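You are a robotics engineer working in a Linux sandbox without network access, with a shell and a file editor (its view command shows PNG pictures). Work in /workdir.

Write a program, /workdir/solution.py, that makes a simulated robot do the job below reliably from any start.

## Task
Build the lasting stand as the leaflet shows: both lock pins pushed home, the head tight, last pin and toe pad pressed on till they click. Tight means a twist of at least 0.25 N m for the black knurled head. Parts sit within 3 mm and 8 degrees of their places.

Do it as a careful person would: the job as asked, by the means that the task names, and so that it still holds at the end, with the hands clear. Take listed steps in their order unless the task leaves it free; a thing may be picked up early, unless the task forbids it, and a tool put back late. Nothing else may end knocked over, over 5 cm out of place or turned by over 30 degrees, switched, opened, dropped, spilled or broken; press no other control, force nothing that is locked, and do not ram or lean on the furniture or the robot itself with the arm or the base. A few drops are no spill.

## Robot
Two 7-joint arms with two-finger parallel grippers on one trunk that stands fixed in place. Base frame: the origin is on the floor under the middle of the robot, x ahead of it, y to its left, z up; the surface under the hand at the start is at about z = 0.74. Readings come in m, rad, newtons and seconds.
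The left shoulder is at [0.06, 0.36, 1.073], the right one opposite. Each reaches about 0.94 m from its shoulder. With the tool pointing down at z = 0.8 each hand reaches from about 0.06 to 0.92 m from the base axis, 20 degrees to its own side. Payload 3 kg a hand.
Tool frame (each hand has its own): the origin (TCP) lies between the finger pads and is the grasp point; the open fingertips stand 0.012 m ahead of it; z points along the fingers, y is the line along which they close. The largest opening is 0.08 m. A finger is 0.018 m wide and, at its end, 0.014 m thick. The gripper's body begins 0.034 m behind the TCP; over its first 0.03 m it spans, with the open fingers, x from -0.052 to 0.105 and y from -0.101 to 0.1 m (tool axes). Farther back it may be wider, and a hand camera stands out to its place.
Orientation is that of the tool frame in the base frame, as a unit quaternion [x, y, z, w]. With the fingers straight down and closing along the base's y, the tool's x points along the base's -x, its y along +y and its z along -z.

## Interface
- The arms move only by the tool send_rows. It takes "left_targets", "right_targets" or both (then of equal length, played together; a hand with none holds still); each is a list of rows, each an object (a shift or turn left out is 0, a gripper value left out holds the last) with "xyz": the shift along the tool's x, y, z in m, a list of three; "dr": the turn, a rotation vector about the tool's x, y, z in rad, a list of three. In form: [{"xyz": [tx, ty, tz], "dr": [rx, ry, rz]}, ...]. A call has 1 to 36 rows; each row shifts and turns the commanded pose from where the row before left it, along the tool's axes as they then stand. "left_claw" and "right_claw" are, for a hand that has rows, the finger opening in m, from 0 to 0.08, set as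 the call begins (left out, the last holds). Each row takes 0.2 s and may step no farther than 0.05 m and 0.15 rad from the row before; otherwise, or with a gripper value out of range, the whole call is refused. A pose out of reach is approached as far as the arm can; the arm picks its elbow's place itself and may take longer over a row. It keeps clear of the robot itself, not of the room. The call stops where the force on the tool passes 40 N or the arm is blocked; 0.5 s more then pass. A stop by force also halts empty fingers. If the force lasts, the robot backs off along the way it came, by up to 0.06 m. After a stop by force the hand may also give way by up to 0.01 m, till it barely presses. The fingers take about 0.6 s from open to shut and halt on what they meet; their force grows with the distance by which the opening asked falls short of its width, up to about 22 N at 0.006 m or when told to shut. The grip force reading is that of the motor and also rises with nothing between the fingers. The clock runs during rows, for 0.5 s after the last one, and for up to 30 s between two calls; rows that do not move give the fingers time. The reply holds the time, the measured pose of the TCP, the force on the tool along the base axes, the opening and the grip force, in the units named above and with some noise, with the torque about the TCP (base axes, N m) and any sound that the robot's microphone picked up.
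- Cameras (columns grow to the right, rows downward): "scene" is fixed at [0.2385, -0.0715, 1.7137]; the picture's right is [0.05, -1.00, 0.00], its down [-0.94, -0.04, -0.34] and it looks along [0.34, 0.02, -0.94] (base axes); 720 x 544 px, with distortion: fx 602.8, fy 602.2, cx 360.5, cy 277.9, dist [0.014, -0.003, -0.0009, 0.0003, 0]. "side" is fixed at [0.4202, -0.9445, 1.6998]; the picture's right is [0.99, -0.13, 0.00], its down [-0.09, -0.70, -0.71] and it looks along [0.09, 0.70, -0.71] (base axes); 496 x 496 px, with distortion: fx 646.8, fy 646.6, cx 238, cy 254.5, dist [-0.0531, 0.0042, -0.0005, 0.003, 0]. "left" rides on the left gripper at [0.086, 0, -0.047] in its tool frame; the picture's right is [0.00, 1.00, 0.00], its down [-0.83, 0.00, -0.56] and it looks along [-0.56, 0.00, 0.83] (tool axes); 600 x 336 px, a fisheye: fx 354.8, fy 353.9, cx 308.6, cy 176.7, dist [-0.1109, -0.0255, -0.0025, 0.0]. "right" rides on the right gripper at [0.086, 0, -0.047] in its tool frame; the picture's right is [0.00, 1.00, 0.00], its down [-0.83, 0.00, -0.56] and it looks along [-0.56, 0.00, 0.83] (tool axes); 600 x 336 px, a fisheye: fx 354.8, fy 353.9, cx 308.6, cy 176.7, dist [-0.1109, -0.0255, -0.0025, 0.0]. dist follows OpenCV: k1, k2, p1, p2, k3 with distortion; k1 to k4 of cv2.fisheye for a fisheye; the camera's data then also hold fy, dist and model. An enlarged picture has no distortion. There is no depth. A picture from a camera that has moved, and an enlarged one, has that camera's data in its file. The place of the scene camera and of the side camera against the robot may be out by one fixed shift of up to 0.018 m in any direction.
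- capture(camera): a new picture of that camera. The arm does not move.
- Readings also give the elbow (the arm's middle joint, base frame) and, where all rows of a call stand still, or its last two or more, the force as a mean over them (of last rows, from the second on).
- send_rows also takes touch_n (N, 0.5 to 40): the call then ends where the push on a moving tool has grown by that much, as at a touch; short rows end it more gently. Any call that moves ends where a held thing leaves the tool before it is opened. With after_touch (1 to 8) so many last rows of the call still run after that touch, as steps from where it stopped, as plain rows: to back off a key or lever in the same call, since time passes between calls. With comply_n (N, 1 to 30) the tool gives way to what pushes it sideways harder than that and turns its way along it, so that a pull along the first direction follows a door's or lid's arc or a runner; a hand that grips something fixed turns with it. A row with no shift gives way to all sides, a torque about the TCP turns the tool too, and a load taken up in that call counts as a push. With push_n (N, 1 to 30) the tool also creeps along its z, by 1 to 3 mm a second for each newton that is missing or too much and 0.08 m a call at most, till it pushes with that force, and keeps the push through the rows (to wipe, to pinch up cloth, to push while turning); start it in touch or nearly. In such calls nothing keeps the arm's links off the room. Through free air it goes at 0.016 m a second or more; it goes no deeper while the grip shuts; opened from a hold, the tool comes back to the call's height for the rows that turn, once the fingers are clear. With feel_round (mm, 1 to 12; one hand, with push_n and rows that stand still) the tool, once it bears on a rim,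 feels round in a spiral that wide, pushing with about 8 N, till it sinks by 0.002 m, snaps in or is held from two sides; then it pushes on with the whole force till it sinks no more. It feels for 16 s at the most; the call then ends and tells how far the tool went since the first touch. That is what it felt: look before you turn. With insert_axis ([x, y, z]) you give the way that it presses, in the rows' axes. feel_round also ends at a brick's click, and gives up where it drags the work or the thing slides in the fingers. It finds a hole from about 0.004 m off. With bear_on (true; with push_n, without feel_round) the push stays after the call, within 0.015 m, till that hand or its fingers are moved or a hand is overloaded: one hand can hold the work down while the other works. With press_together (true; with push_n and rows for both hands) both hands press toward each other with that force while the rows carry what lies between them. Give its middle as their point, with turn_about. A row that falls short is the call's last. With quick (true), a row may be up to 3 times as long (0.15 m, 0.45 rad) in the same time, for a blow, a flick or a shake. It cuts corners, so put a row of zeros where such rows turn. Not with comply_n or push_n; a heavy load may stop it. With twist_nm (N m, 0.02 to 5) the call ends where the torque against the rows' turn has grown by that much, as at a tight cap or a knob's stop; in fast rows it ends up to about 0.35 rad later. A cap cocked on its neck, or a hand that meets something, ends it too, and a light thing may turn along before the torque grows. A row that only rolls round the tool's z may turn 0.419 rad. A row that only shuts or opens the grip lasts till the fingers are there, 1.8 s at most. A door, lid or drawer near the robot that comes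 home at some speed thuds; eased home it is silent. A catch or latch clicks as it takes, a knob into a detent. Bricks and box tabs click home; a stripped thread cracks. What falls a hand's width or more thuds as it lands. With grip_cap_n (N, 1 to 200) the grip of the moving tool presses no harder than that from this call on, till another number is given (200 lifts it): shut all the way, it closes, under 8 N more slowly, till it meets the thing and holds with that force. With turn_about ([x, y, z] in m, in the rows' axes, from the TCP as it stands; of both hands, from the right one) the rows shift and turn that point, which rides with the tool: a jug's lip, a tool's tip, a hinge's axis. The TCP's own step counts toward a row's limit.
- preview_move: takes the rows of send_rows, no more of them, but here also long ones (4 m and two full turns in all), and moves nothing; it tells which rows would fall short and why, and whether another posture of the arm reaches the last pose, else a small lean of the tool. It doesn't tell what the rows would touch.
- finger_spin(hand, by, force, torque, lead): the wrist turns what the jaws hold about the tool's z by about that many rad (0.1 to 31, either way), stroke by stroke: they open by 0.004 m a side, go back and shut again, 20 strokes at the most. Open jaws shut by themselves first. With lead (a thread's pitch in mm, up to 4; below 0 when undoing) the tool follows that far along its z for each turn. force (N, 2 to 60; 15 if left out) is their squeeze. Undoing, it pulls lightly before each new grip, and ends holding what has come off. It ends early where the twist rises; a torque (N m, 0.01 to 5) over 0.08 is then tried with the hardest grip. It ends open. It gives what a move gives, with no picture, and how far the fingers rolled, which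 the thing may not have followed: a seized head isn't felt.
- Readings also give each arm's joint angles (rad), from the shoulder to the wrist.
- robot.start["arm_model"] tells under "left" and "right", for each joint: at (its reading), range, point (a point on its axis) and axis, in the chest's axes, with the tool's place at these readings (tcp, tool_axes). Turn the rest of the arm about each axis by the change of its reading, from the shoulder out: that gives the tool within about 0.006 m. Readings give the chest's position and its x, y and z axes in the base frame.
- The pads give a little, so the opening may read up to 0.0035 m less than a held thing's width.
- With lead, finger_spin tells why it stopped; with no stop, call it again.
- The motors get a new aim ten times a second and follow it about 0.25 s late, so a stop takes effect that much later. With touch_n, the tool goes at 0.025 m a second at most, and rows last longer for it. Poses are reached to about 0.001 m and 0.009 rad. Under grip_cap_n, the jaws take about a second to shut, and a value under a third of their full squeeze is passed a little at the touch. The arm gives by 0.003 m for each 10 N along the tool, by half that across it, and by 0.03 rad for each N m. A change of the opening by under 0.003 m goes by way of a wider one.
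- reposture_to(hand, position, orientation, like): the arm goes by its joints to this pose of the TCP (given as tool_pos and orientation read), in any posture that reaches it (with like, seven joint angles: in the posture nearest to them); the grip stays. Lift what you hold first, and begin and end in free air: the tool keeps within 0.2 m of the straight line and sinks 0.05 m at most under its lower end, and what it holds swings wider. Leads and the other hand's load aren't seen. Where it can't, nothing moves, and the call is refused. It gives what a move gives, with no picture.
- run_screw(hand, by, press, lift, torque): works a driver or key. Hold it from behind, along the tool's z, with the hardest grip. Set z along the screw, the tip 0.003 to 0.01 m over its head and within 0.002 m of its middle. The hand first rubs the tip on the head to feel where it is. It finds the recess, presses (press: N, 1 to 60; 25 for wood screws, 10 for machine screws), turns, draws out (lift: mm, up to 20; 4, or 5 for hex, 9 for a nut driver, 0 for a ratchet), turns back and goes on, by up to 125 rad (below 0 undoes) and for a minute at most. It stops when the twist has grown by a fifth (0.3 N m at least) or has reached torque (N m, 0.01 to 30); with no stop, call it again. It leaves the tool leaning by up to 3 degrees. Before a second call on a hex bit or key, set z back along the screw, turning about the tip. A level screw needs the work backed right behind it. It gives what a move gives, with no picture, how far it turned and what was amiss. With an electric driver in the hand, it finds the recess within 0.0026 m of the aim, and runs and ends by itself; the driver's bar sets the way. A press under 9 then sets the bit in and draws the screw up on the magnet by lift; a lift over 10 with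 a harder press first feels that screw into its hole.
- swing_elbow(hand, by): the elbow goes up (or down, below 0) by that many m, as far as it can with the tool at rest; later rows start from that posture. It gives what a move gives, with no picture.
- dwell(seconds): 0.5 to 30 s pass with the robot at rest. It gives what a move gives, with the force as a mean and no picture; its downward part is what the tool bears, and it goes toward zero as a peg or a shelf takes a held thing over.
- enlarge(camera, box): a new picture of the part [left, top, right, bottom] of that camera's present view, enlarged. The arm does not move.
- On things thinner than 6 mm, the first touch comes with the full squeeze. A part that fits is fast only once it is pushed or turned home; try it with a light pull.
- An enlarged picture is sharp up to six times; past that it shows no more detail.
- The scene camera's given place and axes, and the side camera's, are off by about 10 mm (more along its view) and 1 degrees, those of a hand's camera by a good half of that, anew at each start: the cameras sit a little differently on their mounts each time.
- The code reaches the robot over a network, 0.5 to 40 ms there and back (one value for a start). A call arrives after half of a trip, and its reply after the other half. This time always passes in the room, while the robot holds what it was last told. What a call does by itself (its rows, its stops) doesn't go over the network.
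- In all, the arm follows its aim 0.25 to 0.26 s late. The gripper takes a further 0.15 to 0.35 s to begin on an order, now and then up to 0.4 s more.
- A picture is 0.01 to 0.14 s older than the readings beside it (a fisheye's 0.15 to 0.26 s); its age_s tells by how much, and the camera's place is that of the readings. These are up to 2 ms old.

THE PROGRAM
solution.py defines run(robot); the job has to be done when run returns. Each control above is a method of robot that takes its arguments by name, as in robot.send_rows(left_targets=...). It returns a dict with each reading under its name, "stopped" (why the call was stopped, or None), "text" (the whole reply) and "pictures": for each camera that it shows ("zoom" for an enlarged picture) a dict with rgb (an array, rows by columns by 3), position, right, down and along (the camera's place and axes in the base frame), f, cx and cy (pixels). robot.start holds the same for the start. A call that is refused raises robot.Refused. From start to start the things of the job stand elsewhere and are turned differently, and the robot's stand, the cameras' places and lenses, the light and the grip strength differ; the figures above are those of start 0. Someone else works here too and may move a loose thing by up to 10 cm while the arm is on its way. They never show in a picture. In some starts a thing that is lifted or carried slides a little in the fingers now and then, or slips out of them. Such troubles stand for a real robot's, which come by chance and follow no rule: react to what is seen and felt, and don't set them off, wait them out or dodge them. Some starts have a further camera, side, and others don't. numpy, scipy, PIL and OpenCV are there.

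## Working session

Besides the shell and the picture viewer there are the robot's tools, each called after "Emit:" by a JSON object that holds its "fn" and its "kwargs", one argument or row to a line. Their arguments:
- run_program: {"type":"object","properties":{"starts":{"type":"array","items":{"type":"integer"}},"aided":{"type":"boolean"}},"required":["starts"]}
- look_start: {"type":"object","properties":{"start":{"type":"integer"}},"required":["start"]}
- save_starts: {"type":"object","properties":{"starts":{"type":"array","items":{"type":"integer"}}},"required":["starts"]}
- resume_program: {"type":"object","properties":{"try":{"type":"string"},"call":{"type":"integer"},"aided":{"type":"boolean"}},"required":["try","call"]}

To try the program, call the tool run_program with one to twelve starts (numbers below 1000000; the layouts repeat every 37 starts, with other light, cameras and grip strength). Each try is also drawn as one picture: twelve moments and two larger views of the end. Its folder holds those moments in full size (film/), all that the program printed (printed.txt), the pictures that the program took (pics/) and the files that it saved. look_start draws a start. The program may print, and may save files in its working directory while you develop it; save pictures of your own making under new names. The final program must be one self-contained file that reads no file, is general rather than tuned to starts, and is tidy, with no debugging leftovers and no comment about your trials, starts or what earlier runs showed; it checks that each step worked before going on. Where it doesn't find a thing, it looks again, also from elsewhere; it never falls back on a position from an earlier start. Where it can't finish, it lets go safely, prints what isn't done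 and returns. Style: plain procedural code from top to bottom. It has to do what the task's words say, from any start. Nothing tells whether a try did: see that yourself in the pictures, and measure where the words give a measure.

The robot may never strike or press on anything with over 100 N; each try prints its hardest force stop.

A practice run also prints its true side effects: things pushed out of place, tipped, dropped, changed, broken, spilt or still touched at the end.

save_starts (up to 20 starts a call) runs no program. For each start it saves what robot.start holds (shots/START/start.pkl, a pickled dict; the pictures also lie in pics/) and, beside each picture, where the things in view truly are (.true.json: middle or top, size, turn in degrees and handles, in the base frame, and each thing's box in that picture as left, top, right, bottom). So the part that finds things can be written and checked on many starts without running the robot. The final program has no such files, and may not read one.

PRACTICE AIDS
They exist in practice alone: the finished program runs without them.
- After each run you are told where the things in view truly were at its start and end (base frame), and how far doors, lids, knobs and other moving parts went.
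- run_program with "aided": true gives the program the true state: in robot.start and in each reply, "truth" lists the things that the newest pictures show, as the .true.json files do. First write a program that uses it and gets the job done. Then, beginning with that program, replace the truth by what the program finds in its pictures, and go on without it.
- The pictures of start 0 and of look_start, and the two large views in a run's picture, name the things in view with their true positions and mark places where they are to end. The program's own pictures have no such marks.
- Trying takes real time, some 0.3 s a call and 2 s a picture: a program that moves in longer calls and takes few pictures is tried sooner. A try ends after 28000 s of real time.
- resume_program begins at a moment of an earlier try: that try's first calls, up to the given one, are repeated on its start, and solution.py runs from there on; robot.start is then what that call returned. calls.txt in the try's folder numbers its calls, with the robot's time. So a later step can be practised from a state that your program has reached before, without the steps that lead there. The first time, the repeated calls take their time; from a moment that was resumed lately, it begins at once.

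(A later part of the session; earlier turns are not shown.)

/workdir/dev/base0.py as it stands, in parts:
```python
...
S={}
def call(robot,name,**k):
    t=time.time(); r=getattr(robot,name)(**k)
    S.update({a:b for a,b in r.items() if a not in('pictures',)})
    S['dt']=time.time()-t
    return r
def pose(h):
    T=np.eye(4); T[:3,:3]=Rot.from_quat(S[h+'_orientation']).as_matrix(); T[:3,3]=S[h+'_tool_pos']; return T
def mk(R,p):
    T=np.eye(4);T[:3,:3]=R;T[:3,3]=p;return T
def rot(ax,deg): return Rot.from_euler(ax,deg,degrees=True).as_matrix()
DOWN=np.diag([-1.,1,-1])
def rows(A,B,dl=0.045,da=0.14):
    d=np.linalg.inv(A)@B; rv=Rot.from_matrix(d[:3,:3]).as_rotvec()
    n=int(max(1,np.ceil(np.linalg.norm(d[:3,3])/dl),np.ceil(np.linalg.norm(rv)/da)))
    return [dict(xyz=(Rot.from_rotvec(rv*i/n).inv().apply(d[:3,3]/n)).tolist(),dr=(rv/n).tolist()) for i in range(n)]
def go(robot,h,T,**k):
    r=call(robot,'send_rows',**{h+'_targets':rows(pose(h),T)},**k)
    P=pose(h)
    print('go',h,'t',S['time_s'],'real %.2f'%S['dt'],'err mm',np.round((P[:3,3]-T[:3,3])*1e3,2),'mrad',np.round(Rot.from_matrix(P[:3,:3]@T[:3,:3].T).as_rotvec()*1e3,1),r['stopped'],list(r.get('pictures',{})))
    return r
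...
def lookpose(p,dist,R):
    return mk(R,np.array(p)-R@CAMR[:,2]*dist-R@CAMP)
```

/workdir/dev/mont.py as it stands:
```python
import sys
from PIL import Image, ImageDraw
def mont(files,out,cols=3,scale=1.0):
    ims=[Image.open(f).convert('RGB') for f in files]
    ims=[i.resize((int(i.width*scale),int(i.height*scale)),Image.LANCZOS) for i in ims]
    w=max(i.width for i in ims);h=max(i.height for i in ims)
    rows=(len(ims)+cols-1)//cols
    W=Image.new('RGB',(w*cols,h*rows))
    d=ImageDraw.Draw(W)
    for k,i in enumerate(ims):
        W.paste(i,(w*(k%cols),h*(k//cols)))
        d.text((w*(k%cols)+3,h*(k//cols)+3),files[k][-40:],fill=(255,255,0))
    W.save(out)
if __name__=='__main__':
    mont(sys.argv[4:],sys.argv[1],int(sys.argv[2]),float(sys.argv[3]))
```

```bash
cd /workdir; d=$(ls -d runs/* | tail -1); cut -c1-600 $d/printed.txt | grep -v '^right_\|^chest'; head -5 $d/calls.txt | cut -c1-300; python3 dev/mont.py /tmp/m.png 3 1 $(ls $d/pics/*.png | grep -v 000_)
```

```text
/workdir/runs/004_start0 2
['Refused', 'start']
go left t 1.2 real 0.45 err mm [ 0.  -0.5  0.2] mrad [-2.  0.  0.] None []
time_s: 1.2
left_tool_pos: [0.55, 0.2495, 1.0002]
left_orientation: [0.0, 1.0, -0.001, 0.0]
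left_wrist_force: [-0.7, 0.3, -0.8]
left_ft_torque: [0.0, 0.02, 0.02]
left_opening: 0.0796
left_grip_force: 0.0
left_joint angles: [0.185, -0.047, 0.037, 2.321, 0.005, 0.866, 0.218]
left_elbow: [0.125, 0.3465, 1.3894]
left joints allow a turn about the tool's z of: [3.84, -1.745]
['stopped', 'text', 'time_s', 'left_tool_pos', 'left_orientation', 'left_wrist_force', 'left_ft_torque', 'left_opening', 'left_grip_force', 'left_joint angles', 'left_elbow', 'right_tool_pos', 'right_orientation', 'right_wrist_force', 'right_ft_torque', 'right_opening', 'right_grip_force', 'right_joint angles', 'right_elbow', "left joints allow a turn about the tool's z of", 'chest position', 'chest axes', 'truth', 'pictures']
[0.5499, 0.2501, 0.9998] [-0.001, 1.0, 0.0, 0.0] 1.9 0.2619647979736328
[0.5499, 0.25, 0.9997] [-0.001, 1.0, 0.0, 0.0] 2.6 0.25835299491882324
[0.5499, 0.25, 0.9997] [-0.001, 1.0, 0.0, 0.0] 3.4 0.25734996795654297
time_s: 5.9
left_tool_pos: [0.5499, 0.25, 0.9997]
left_orientation: [-0.001, 1.0, 0.0, 0.0]
left_wrist_force: [0.3, 0.1, 0.6]
left_mean force: [-0.23, -0.04, -0.11]
left_ft_torque: [0.02, -0.02, 0.0]
left_opening: 0.0796
left_grip_force: 0.1
left_joint angles: [0.185, -0.045, 0.037, 2.321, 0.002, 0.867, 0.22]
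left_elbow: [0.125, 0.3465, 1.3894]
go left t 6.6 real 0.76 err mm [-0.1  0.  -0.3] mrad [0. 0. 2.] None []
go left t 7.3 real 0.26 err mm [ 0.7 -0.1 -0.3] mrad [0. 0. 0.] None []
go left t 8.1 real 0.27 err mm [-0.2  0.   1. ] mrad [0. 0. 0.] None []
taken 0.900606632232666 ['stopped', 'text', 'taken', 'truth', 'pictures']
0.39 times; it has an f, cx and cy of its own 0.8139188289642334 ['stopped', 'text', '0.39 times; it has an f, cx and cy of its own', 'truth', 'pictures'] {'position': array([0.4639, 0.2499, 1.0484]), 'right': array([-0.0016,  1.    , -0.    ]), 'down': array([0.8269, 0.0014, 0.5624]), 'along': array([ 5.624e-01,  8.000e-04, -8.269e-01]), 'f': 139.9, 'cx': 299.8, 'cy': 299.8, 'age_s': 0.165, 'rgb': (600, 600, 3)}
1.76 times; it has an f, cx and cy of its own 0.706458568572998 ['stopped', 'text', '1.76 times; it has an f, cx and cy of its own', 'truth', 'pictures'] {'position': array([0.4639, 0.2499, 1.0484]), 'right': array([-0.0016,  1.    , -0.    ]), 'down': array([0.8269, 0.0014, 0.5624]), 'along': array([ 5.624e-01,  8.000e-04, -8.269e-01]), 'f': 625.5, 'cx': 320.6, 'cy': 318.6, 'age_s': 0.185, 'rgb': (600, 600, 3)}
5.85 times; it has an f, cx and cy of its own 0.7737472057342529 ['stopped', 'text', '5.85 times; it has an f, cx and cy of its own', 'truth', 'pictures'] {'position': array([0.464 , 0.2499, 1.0484]), 'right': array([-0.0016,  1.    , -0.    ]), 'down': array([0.8269, 0.0014, 0.5624]), 'along': array([ 0.5624,  0.0009, -0.8269]), 'f': 2075.7, 'cx': 352.2, 'cy': 353.1, 'age_s': 0.182, 'rgb': (600, 600, 3)}
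5.91 times; it has an f, cx and cy of its own 0.6932361125946045 ['stopped', 'text', '5.91 times; it has an f, cx and cy of its own', 'truth', 'pictures'] {'position': array([0.464 , 0.2499, 1.0484]), 'right': array([-0.0016,  1.    , -0.    ]), 'down': array([0.8269, 0.0013, 0.5623]), 'along': array([ 0.5623,  0.0009, -0.8269]), 'f': 2098.4, 'cx': 352.3, 'cy': 352.3, 'age_s': 0.178, 'rgb': (600, 600, 3)}
2.27 times; it has an f, cx and cy of its own 0.7646033763885498 ['stopped', 'text', '2.27 times; it has an f, cx and cy of its own', 'truth', 'pictures'] {'position': array([0.464 , 0.2499, 1.0484]), 'right': array([-0.0016,  1.    , -0.    ]), 'down': array([0.827 , 0.0013, 0.5623]), 'along': array([ 0.5623,  0.0009, -0.827 ]), 'f': 806.6, 'cx': 670.4, 'cy': -25.6, 'age_s': 0.175, 'rgb': (600, 600, 3)}
1.34 times; it has an f, cx and cy of its own 0.8532922267913818 ['stopped', 'text', '1.34 times; it has an f, cx and cy of its own', 'truth', 'pictures'] {'position': array([0.464 , 0.2499, 1.0484]), 'right': array([-0.0016,  1.    , -0.    ]), 'down': array([0.827 , 0.0013, 0.5623]), 'along': array([ 0.5623,  0.0009, -0.827 ]), 'f': 476.6, 'cx': 320.8, 'cy': 321.1, 'age_s': 0.181, 'rgb': (600, 600, 3)}
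time_s: 9.6
left_tool_pos: [0.5499, 0.25, 1.0009]
left_orientation: [0.0, 1.0, 0.0, 0.0]
left_wrist_force: [0.8, 0.3, -0.3]
left_mean force: [-0.25, -0.11, 0.08]
left_ft_torque: [-0.02, 0.03, -0.02]
left_opening: 0.0001
left_grip_force: 16.8
left_joint angles: [0.185, -0.047, 0.037, 2.32, 0.002, 0.869, 0.22]
left_elbow: [0.125, 0.3475, 1.3924]
left joints allow a turn about the tool's z of: [3.84, -1.745]
{'stopped': None, 'text': 'left hand would fall short: row 1 (row 1: the arm is stretched; short by 0.203 m and 0.0 rad; no clear posture reaches the last pose from here)', 'left hand would fall short': 'row 1 (row 1: the arm is stretched; short by 0.203 m and 0.0 rad; no clear posture reaches the last pose from here)', 'truth': [{'name': 'steel column', 'centre': [0.467, 0.146, 0.823], 'size': [0.034, 0.034, 0.138], 'yaw': 48.0, 'tilt': 0, 'foot_top_z': [0.754, 0.892]}, {'name': 'red lock pin', 'centre': [0.525, -0.22, 0.765], 'size': [0.022, 0.022, 0.057], 'yaw': -90.0, 'tilt': 90, 'foot_top
{'stopped': None, 'text': 'every row is in reach', 'every row is in reach': '', 'truth': [{'name': 'steel column', 'centre': [0.467, 0.146, 0.823], 'size': [0.034, 0.034, 0.138], 'yaw': 48.0, 'tilt': 0, 'foot_top_z': [0.754, 0.892]}, {'name': 'red lock pin', 'centre': [0.525, -0.22, 0.765], 'size': [0.022, 0.022, 0.057], 'yaw': -90.0, 'tilt': 90, 'foot_top_z': [0.754, 0.776]}, {'name': 'yellow tack holder', 'centre': [0.601, 0.175, 0.765], 'size': [0.114, 0.056, 0.022], 'yaw': 82.0, 'tilt': 0, 'foot_top_z': [0.754, 0.776]}, {'name': 'brass height ring', 'centre': [0.472, 0.282, 0.76], 'size': 
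{'stopped': None, 'text': 'every row is in reach', 'every row is in reach': '', 'truth': [{'name': 'steel column', 'centre': [0.467, 0.146, 0.823], 'size': [0.034, 0.034, 0.138], 'yaw': 48.0, 'tilt': 0, 'foot_top_z': [0.754, 0.892]}, {'name': 'red lock pin', 'centre': [0.525, -0.22, 0.765], 'size': [0.022, 0.022, 0.057], 'yaw': -90.0, 'tilt': 90, 'foot_top_z': [0.754, 0.776]}, {'name': 'yellow tack holder', 'centre': [0.601, 0.175, 0.765], 'size': [0.114, 0.056, 0.022], 'yaw': 82.0, 'tilt': 0, 'foot_top_z': [0.754, 0.776]}, {'name': 'brass height ring', 'centre': [0.472, 0.282, 0.76], 'size': 
{'stopped': None, 'text': 'left hand would fall short: row 1 (row 1: joint 2, 7 at its end (1 is at the shoulder); short by 0.001 m and 0.279 rad; another posture of the arm reaches the last pose)', 'left hand would fall short': 'row 1 (row 1: joint 2, 7 at its end (1 is at the shoulder); short by 0.001 m and 0.279 rad; another posture of the arm reaches the last pose)', 'truth': [{'name': 'steel column', 'centre': [0.467, 0.146, 0.823], 'size': [0.034, 0.034, 0.138], 'yaw': 48.0, 'tilt': 0, 'foot_top_z': [0.754, 0.892]}, {'name': 'red lock pin', 'centre': [0.525, -0.22, 0.765], 'size': [0.022
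go left t 12.7 real 1.14 err mm [0.1 0.4 0.4] mrad [ 2.8 -2.8 -2.8] None []
go left t 17.8 real 2.80 err mm [ 0.2 -0.2  0.4] mrad [-0.   2.8 -5.7] None []
go left t 18.5 real 0.60 err mm [ 0.2 -0.4  0.5] mrad [-1.4  4.2  7.1] None []
go left t 19.2 real 0.27 err mm [ 0.  -0.5 -0.6] mrad [ 0.  -5.7 -2.8] None []
time_s: 21.6
left_tool_pos: [0.3996, 0.4999, 1.0505]
left_orientation: [-0.001, 1.0, 0.0, 0.0]
left_wrist_force: [-0.5, -0.5, -0.8]
left_ft_torque: [-0.02, 0.0, 0.04]
left_opening: 0.0001
left_grip_force: 17.6
left_joint angles: [-0.429, -0.539, 0.037, 2.656, 0.023, 1.026, -0.408]
left_elbow: [-0.0205, 0.3181, 1.3878]
time_s: 23.5
left_tool_pos: [0.3997, 0.4998, 1.0499]
left_orientation: [0.001, 1.0, 0.0, -0.002]
left_wrist_force: [-0.2, 0.6, -0.3]
left_ft_torque: [-0.01, 0.02, 0.03]
left_opening: 0.0001
left_grip_force: 17.3
left_joint angles: [-0.428, -0.538, 0.037, 2.655, 0.021, 1.026, -0.408]
left_elbow: [-0.0211, 0.32, 1.3857]
1.1588287353515625 [{'name': 'steel column', 'centre': [0.467, 0.146, 0.823], 'size': [0.034, 0.034, 0.138], 'yaw': 48.0, 'tilt': 0, 'foot_top_z': [0.754, 0.892]}, {'name': 'red lock pin', 'centre': [0.525, -0.22, 0.765], 'size': [0.022, 0.022, 0.057], 'yaw': -90.0, 'tilt': 90, 'foot_top_z': [0.754, 0.776]}, {'name': 'yellow tack holder', 'centre': [0.601, 0.175, 0.765], 'size': [0.114, 0.056, 0.022], 'yaw': 82.0, 'tilt': 0, 'foot_top_z': [0.754, 0.776]}, {'name': 'brass height ring', 'centre': [0.472, 0.282, 0.76], 'size': [0.04, 0.04, 0.012], 'yaw': -149.0, 'tilt': 0, 'foot_top_z': [0.754, 0
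1 1.2 s send_rows
2 1.9 s send_rows
3 2.6 s send_rows
4 3.4 s send_rows
5 5.9 s dwell
```

View /tmp/m.png

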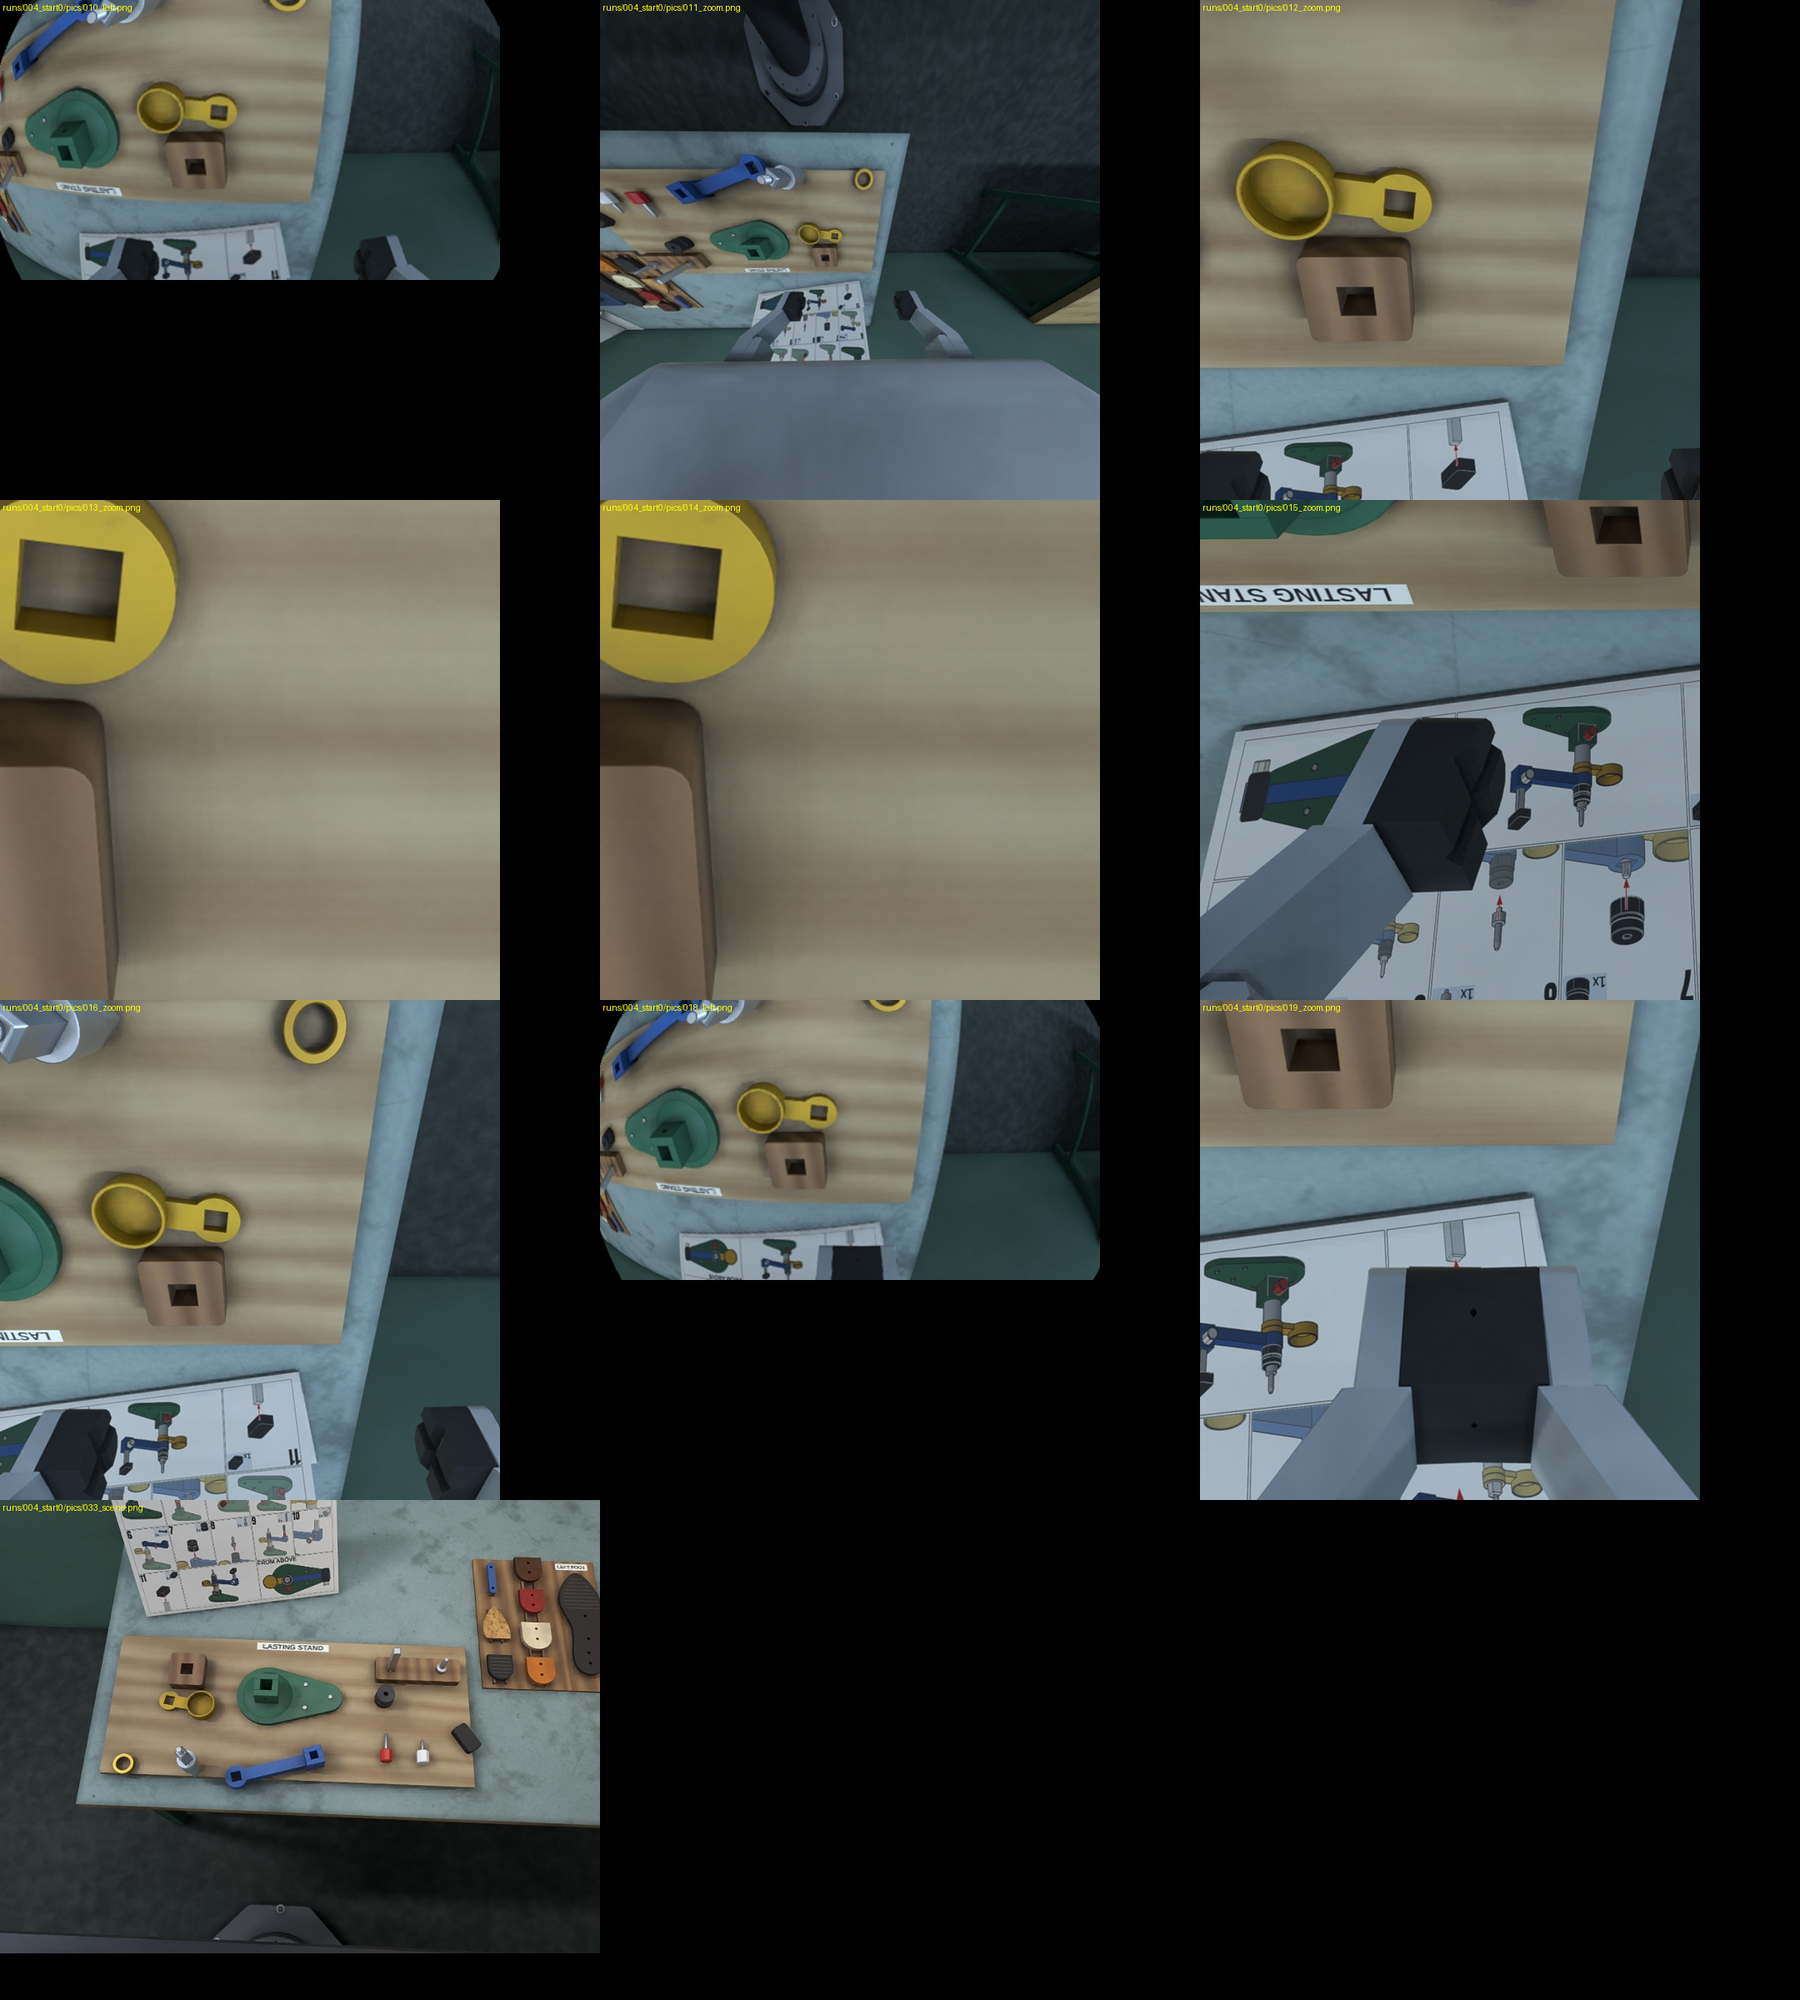

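```bash
cd /workdir; cat dev/base0.py > solution.py; cat >> solution.py <<'E'
import os
def run(robot):
    S.update(robot.start)
    shots=[]
    def shot(h,name,p,dist,yaw,tilt,half):
        R=rot('z',yaw)@rot('y',-tilt)@DOWN
        T=lookpose(p,dist,R)
        rs=rows(pose(h),T)
        if len(rs)>36: return
        r=robot.preview_move(**{h+'_targets':rs})
        if 'every row' not in r['text']: print('skip',name,yaw,tilt); return
        go(robot,h,T)
        call(robot,'dwell',seconds=0.5)
        a=int(354.8*np.arctan(half/dist))
        r=call(robot,'enlarge',camera=h,box=[308-a,176-a,308+a,176+a])
        shots.append(dict(name=name,hand=h,tool=pose(h),pic=r['pictures']['zoom']))
    go(robot,'right',mk(DOWN,[.35,-.6,1.1]))
    for yaw,tilt in [(0,0),(0,-30),(0,30),(70,10),(-70,10),(-140,0),(-70,-20)]:
        shot('left','foot',[.625,-.0,.79],.27,yaw,tilt,.11)
    for name,p,half,d in [('socket',[.625,.015,.80],.04,.24),('holder',[.601,.175,.765],.07,.28),('ring',[.472,.282,.76],.04,.27),('column',[.467,.146,.823],.08,.27),('arm',[.474,-.007,.775],.11,.27)]:
        for yaw,tilt in [(-130,5),(-45,20),(0,-34),(48,20),(10,25)]:
            shot('left',name,p,d,yaw,tilt,half)
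        go(robot,'left',mk(DOWN,[.55,.15,1.02]))
    go(robot,'left',mk(DOWN,[.35,.6,1.1]))
    go(robot,'right',mk(DOWN,[.55,-.2,1.05]))
    for yaw,tilt in [(0,0),(0,-30),(0,30),(-70,10),(70,10),(140,0),(70,-20)]:
        shot('right','foot',[.625,-.0,.79],.29,yaw,tilt,.11)
    for name,p,half,d in [('red',[.525,-.22,.765],.04,.24),('white',[.52,-.29,.765],.04,.24),('head',[.628,-.218,.77],.04,.24),('pad',[.55,-.376,.763],.04,.24),('post',[.69,-.23,.81],.05,.24),('last',[.69,-.33,.795],.04,.24),('rack',[.69,-.28,.78],.1,.24)]:
        for yaw,tilt in [(140,0),(90,30),(0,-34),(-60,20),(0,35)]:
            shot('right',name,p,d,yaw,tilt,half)
        go(robot,'right',mk(DOWN,[.55,-.25,1.0]))
    pickle.dump(shots,open('shots.pkl','wb'))
E
sed -i "s/^    print('go'/    0 and print('go'/" solution.py
```

```text
(no output)
```

Emit:
{"fn": "run_program", "kwargs": {
  "starts": [0],
  "aided": true
}}

```text
start 0: the program ran to its end; ended at 296 s after 287 calls; force stops 0; side effects: none; picture: runs/005_start0/film.png
truly, at the start (base frame, m): steel column middle [0.467, 0.146, 0.823], turned 48.0 degrees; red lock pin middle [0.525, -0.22, 0.765], turned -90.0 degrees; yellow tack holder middle [0.601, 0.175, 0.765], turned 82.0 degrees; brass height ring middle [0.472, 0.282, 0.76], turned -149.0 degrees; blue toe arm middle [0.474, -0.007, 0.775], turned -74.0 degrees; square toe post middle [0.69, -0.23, 0.801], turned -90.0 degrees; white lock pin middle [0.52, -0.29, 0.765], turned -90.0 degrees; black knurled head middle [0.628, -0.218, 0.77], turned -131.0 degrees; steel last pin middle [0.69, -0.33, 0.792], turned -90.0 degrees; rubber toe pad middle [0.55, -0.376, 0.763], turned 124.0 degrees; green cast foot middle [0.625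, -0.029, 0.785], turned -90.0 degrees; stand kit board middle [0.605, -0.03, 0.759], turned -90.0 degrees; black heel top piece middle [0.708, -0.457, 0.759], turned 0.0 degrees; orange heel lift middle [0.703, -0.538, 0.758], turned 0.0 degrees; left-foot cork filler middle [0.814, -0.456, 0.757], turned 0.0 degrees; stand leaflet middle [0.938, 0.101, 0.873], turned -79.0 degrees
truly, at the end (base frame, m): steel column middle [0.467, 0.146, 0.823], turned 48.0 degrees; red lock pin middle [0.525, -0.22, 0.765], turned -90.0 degrees; yellow tack holder middle [0.601, 0.175, 0.765], turned 82.0 degrees; brass height ring middle [0.472, 0.282, 0.76], turned -149.0 degrees; blue toe arm middle [0.474, -0.007, 0.775], turned -74.0 degrees; square toe post middle [0.69, -0.23, 0.801], turned -90.0 degrees; white lock pin middle [0.52, -0.29, 0.765], turned -90.0 degrees; black knurled head middle [0.628, -0.218, 0.77], turned -131.0 degrees; steel last pin middle [0.69, -0.33, 0.792], turned -90.0 degrees; rubber toe pad middle [0.55, -0.376, 0.763], turned 124.0 degrees; stand kit board middle [0.605, -0.03, 0.759], turned -90.0 degrees; green cast foot middle [0.625, -0.029, 0.785], turned -90.0 degrees; black heel top piece middle [0.708, -0.457, 0.759], turned 0.0 degrees; orange heel lift middle [0.703, -0.538, 0.758], turned 0.0 degrees; left-foot cork filler middle [0.814, -0.456, 0.757], turned 0.0 degrees; cream heel lift middle [0.783, -0.538, 0.758], turned 0.0 degrees
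skip socket 0 -34
skip ring 10 25
skip white 0 35
skip head -60 20
skip pad 0 35
skip post 0 -34
skip last 0 -34
skip rack 0 -34
```

```bash
cd /workdir; d=$(ls -d runs/* | tail -1); cp $d/shots.pkl dev/geo0.pkl; cat > /tmp/a.py <<'E'
import pickle,sys,os
sys.path.insert(0,'dev')
from PIL import Image
from mont import mont
sh=pickle.load(open('dev/geo0.pkl','rb'))
os.makedirs('dev/g',exist_ok=True)
F=[]
for i,s in enumerate(sh):
    f=f'dev/g/{i:02d}_{s["name"]}.png'; Image.fromarray(s['pic']['rgb']).save(f); F.append(f)
print(F)
mont([f for f in F if any(k in f for k in('socket','column'))],'/tmp/m1.png',3)
mont([f for f in F if any(k in f for k in('holder','arm'))][:9],'/tmp/m2.png',3)
E
python3 /tmp/a.py; df -h /workdir | tail -1
```

```text
['dev/g/00_foot.png', 'dev/g/01_foot.png', 'dev/g/02_foot.png', 'dev/g/03_foot.png', 'dev/g/04_foot.png', 'dev/g/05_foot.png', 'dev/g/06_foot.png', 'dev/g/07_socket.png', 'dev/g/08_socket.png', 'dev/g/09_socket.png', 'dev/g/10_socket.png', 'dev/g/11_holder.png', 'dev/g/12_holder.png', 'dev/g/13_holder.png', 'dev/g/14_holder.png', 'dev/g/15_holder.png', 'dev/g/16_ring.png', 'dev/g/17_ring.png', 'dev/g/18_ring.png', 'dev/g/19_ring.png', 'dev/g/20_column.png', 'dev/g/21_column.png', 'dev/g/22_column.png', 'dev/g/23_column.png', 'dev/g/24_column.png', 'dev/g/25_arm.png', 'dev/g/26_arm.png', 'dev/g/27_arm.png', 'dev/g/28_arm.png', 'dev/g/29_arm.png', 'dev/g/30_foot.png', 'dev/g/31_foot.png', 'dev/g/32_foot.png', 'dev/g/33_foot.png', 'dev/g/34_foot.png', 'dev/g/35_foot.png', 'dev/g/36_foot.png', 'dev/g/37_red.png', 'dev/g/38_red.png', 'dev/g/39_red.png', 'dev/g/40_red.png', 'dev/g/41_red.png', 'dev/g/42_white.png', 'dev/g/43_white.png', 'dev/g/44_white.png', 'dev/g/45_white.png', 'dev/g/46_head.png', 'dev/g/47_head.png', 'dev/g/48_head.png',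 'dev/g/49_head.png', 'dev/g/50_pad.png', 'dev/g/51_pad.png', 'dev/g/52_pad.png', 'dev/g/53_pad.png', 'dev/g/54_post.png', 'dev/g/55_post.png', 'dev/g/56_post.png', 'dev/g/57_post.png', 'dev/g/58_last.png', 'dev/g/59_last.png', 'dev/g/60_last.png', 'dev/g/61_last.png', 'dev/g/62_rack.png', 'dev/g/63_rack.png', 'dev/g/64_rack.png', 'dev/g/65_rack.png']
/dev/vda        252G  1.8G   80G   3% /
```

View /tmp/m1.png

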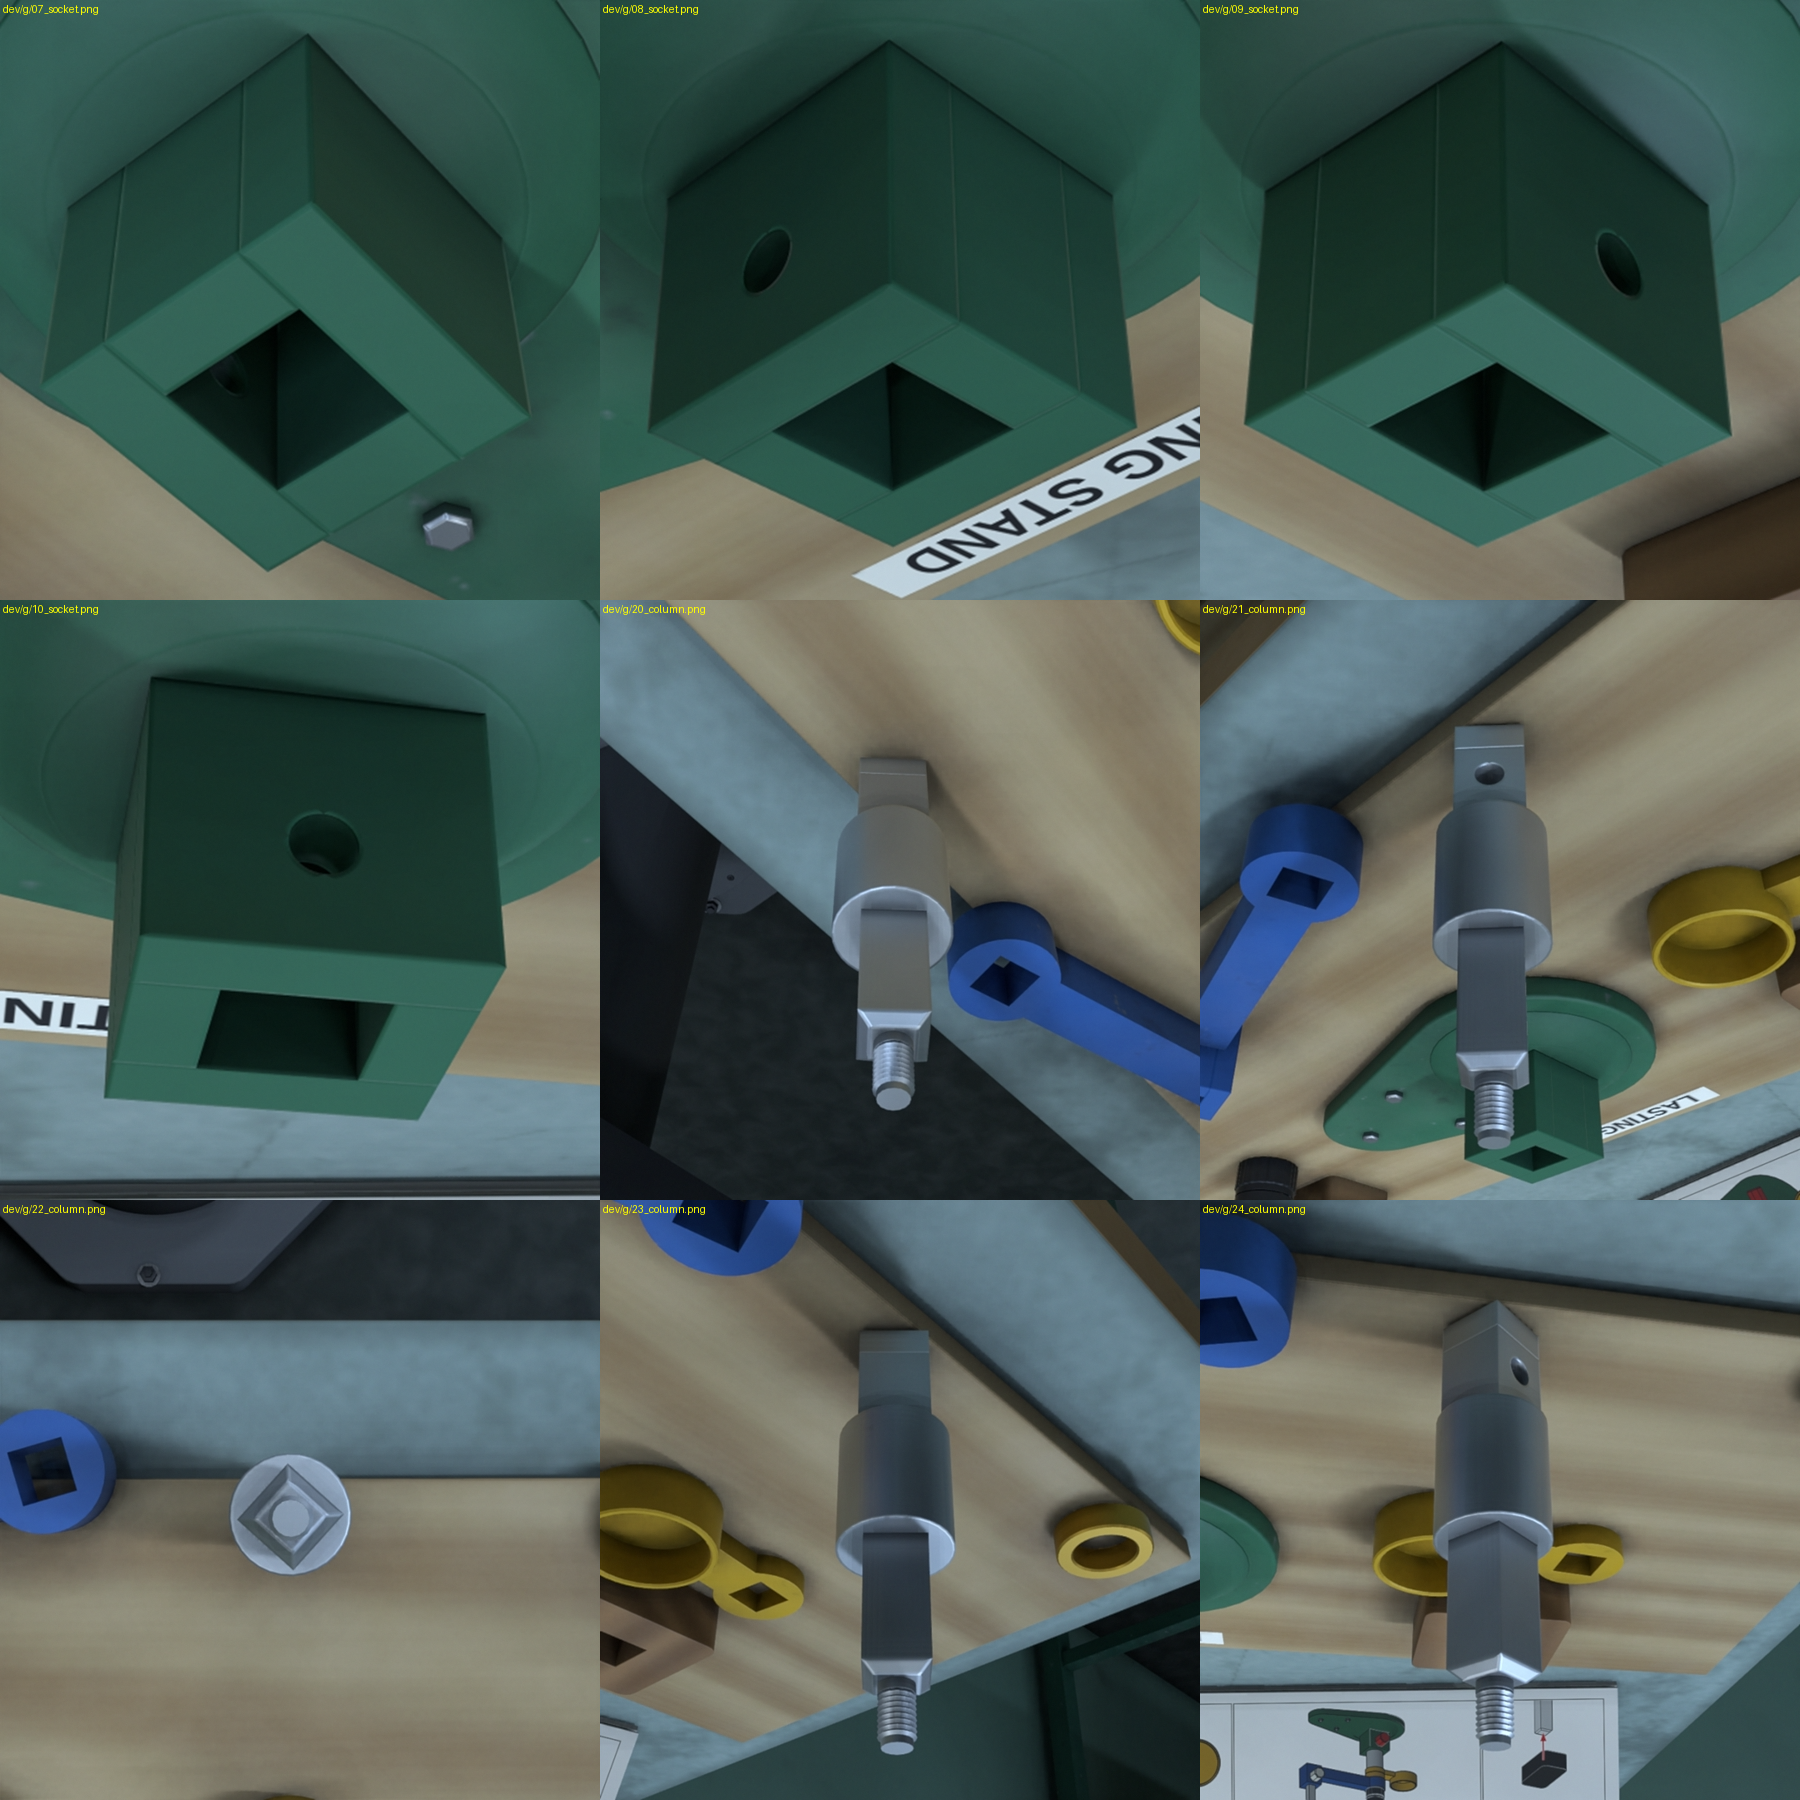

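```bash
cd /workdir/dev/g; python3 ../mont.py /tmp/m2.png 4 0.8 00* 01* 11* 12* 13* 17* 18* 25* 26* 27* 28* 29*;  python3 ../mont.py /tmp/m3.png 4 0.75 37* 38* 39* 43* 47* 48* 50* 52* 54* 55* 57* 58* 59* 61* 63* 65*
```

```text
(no output)
```

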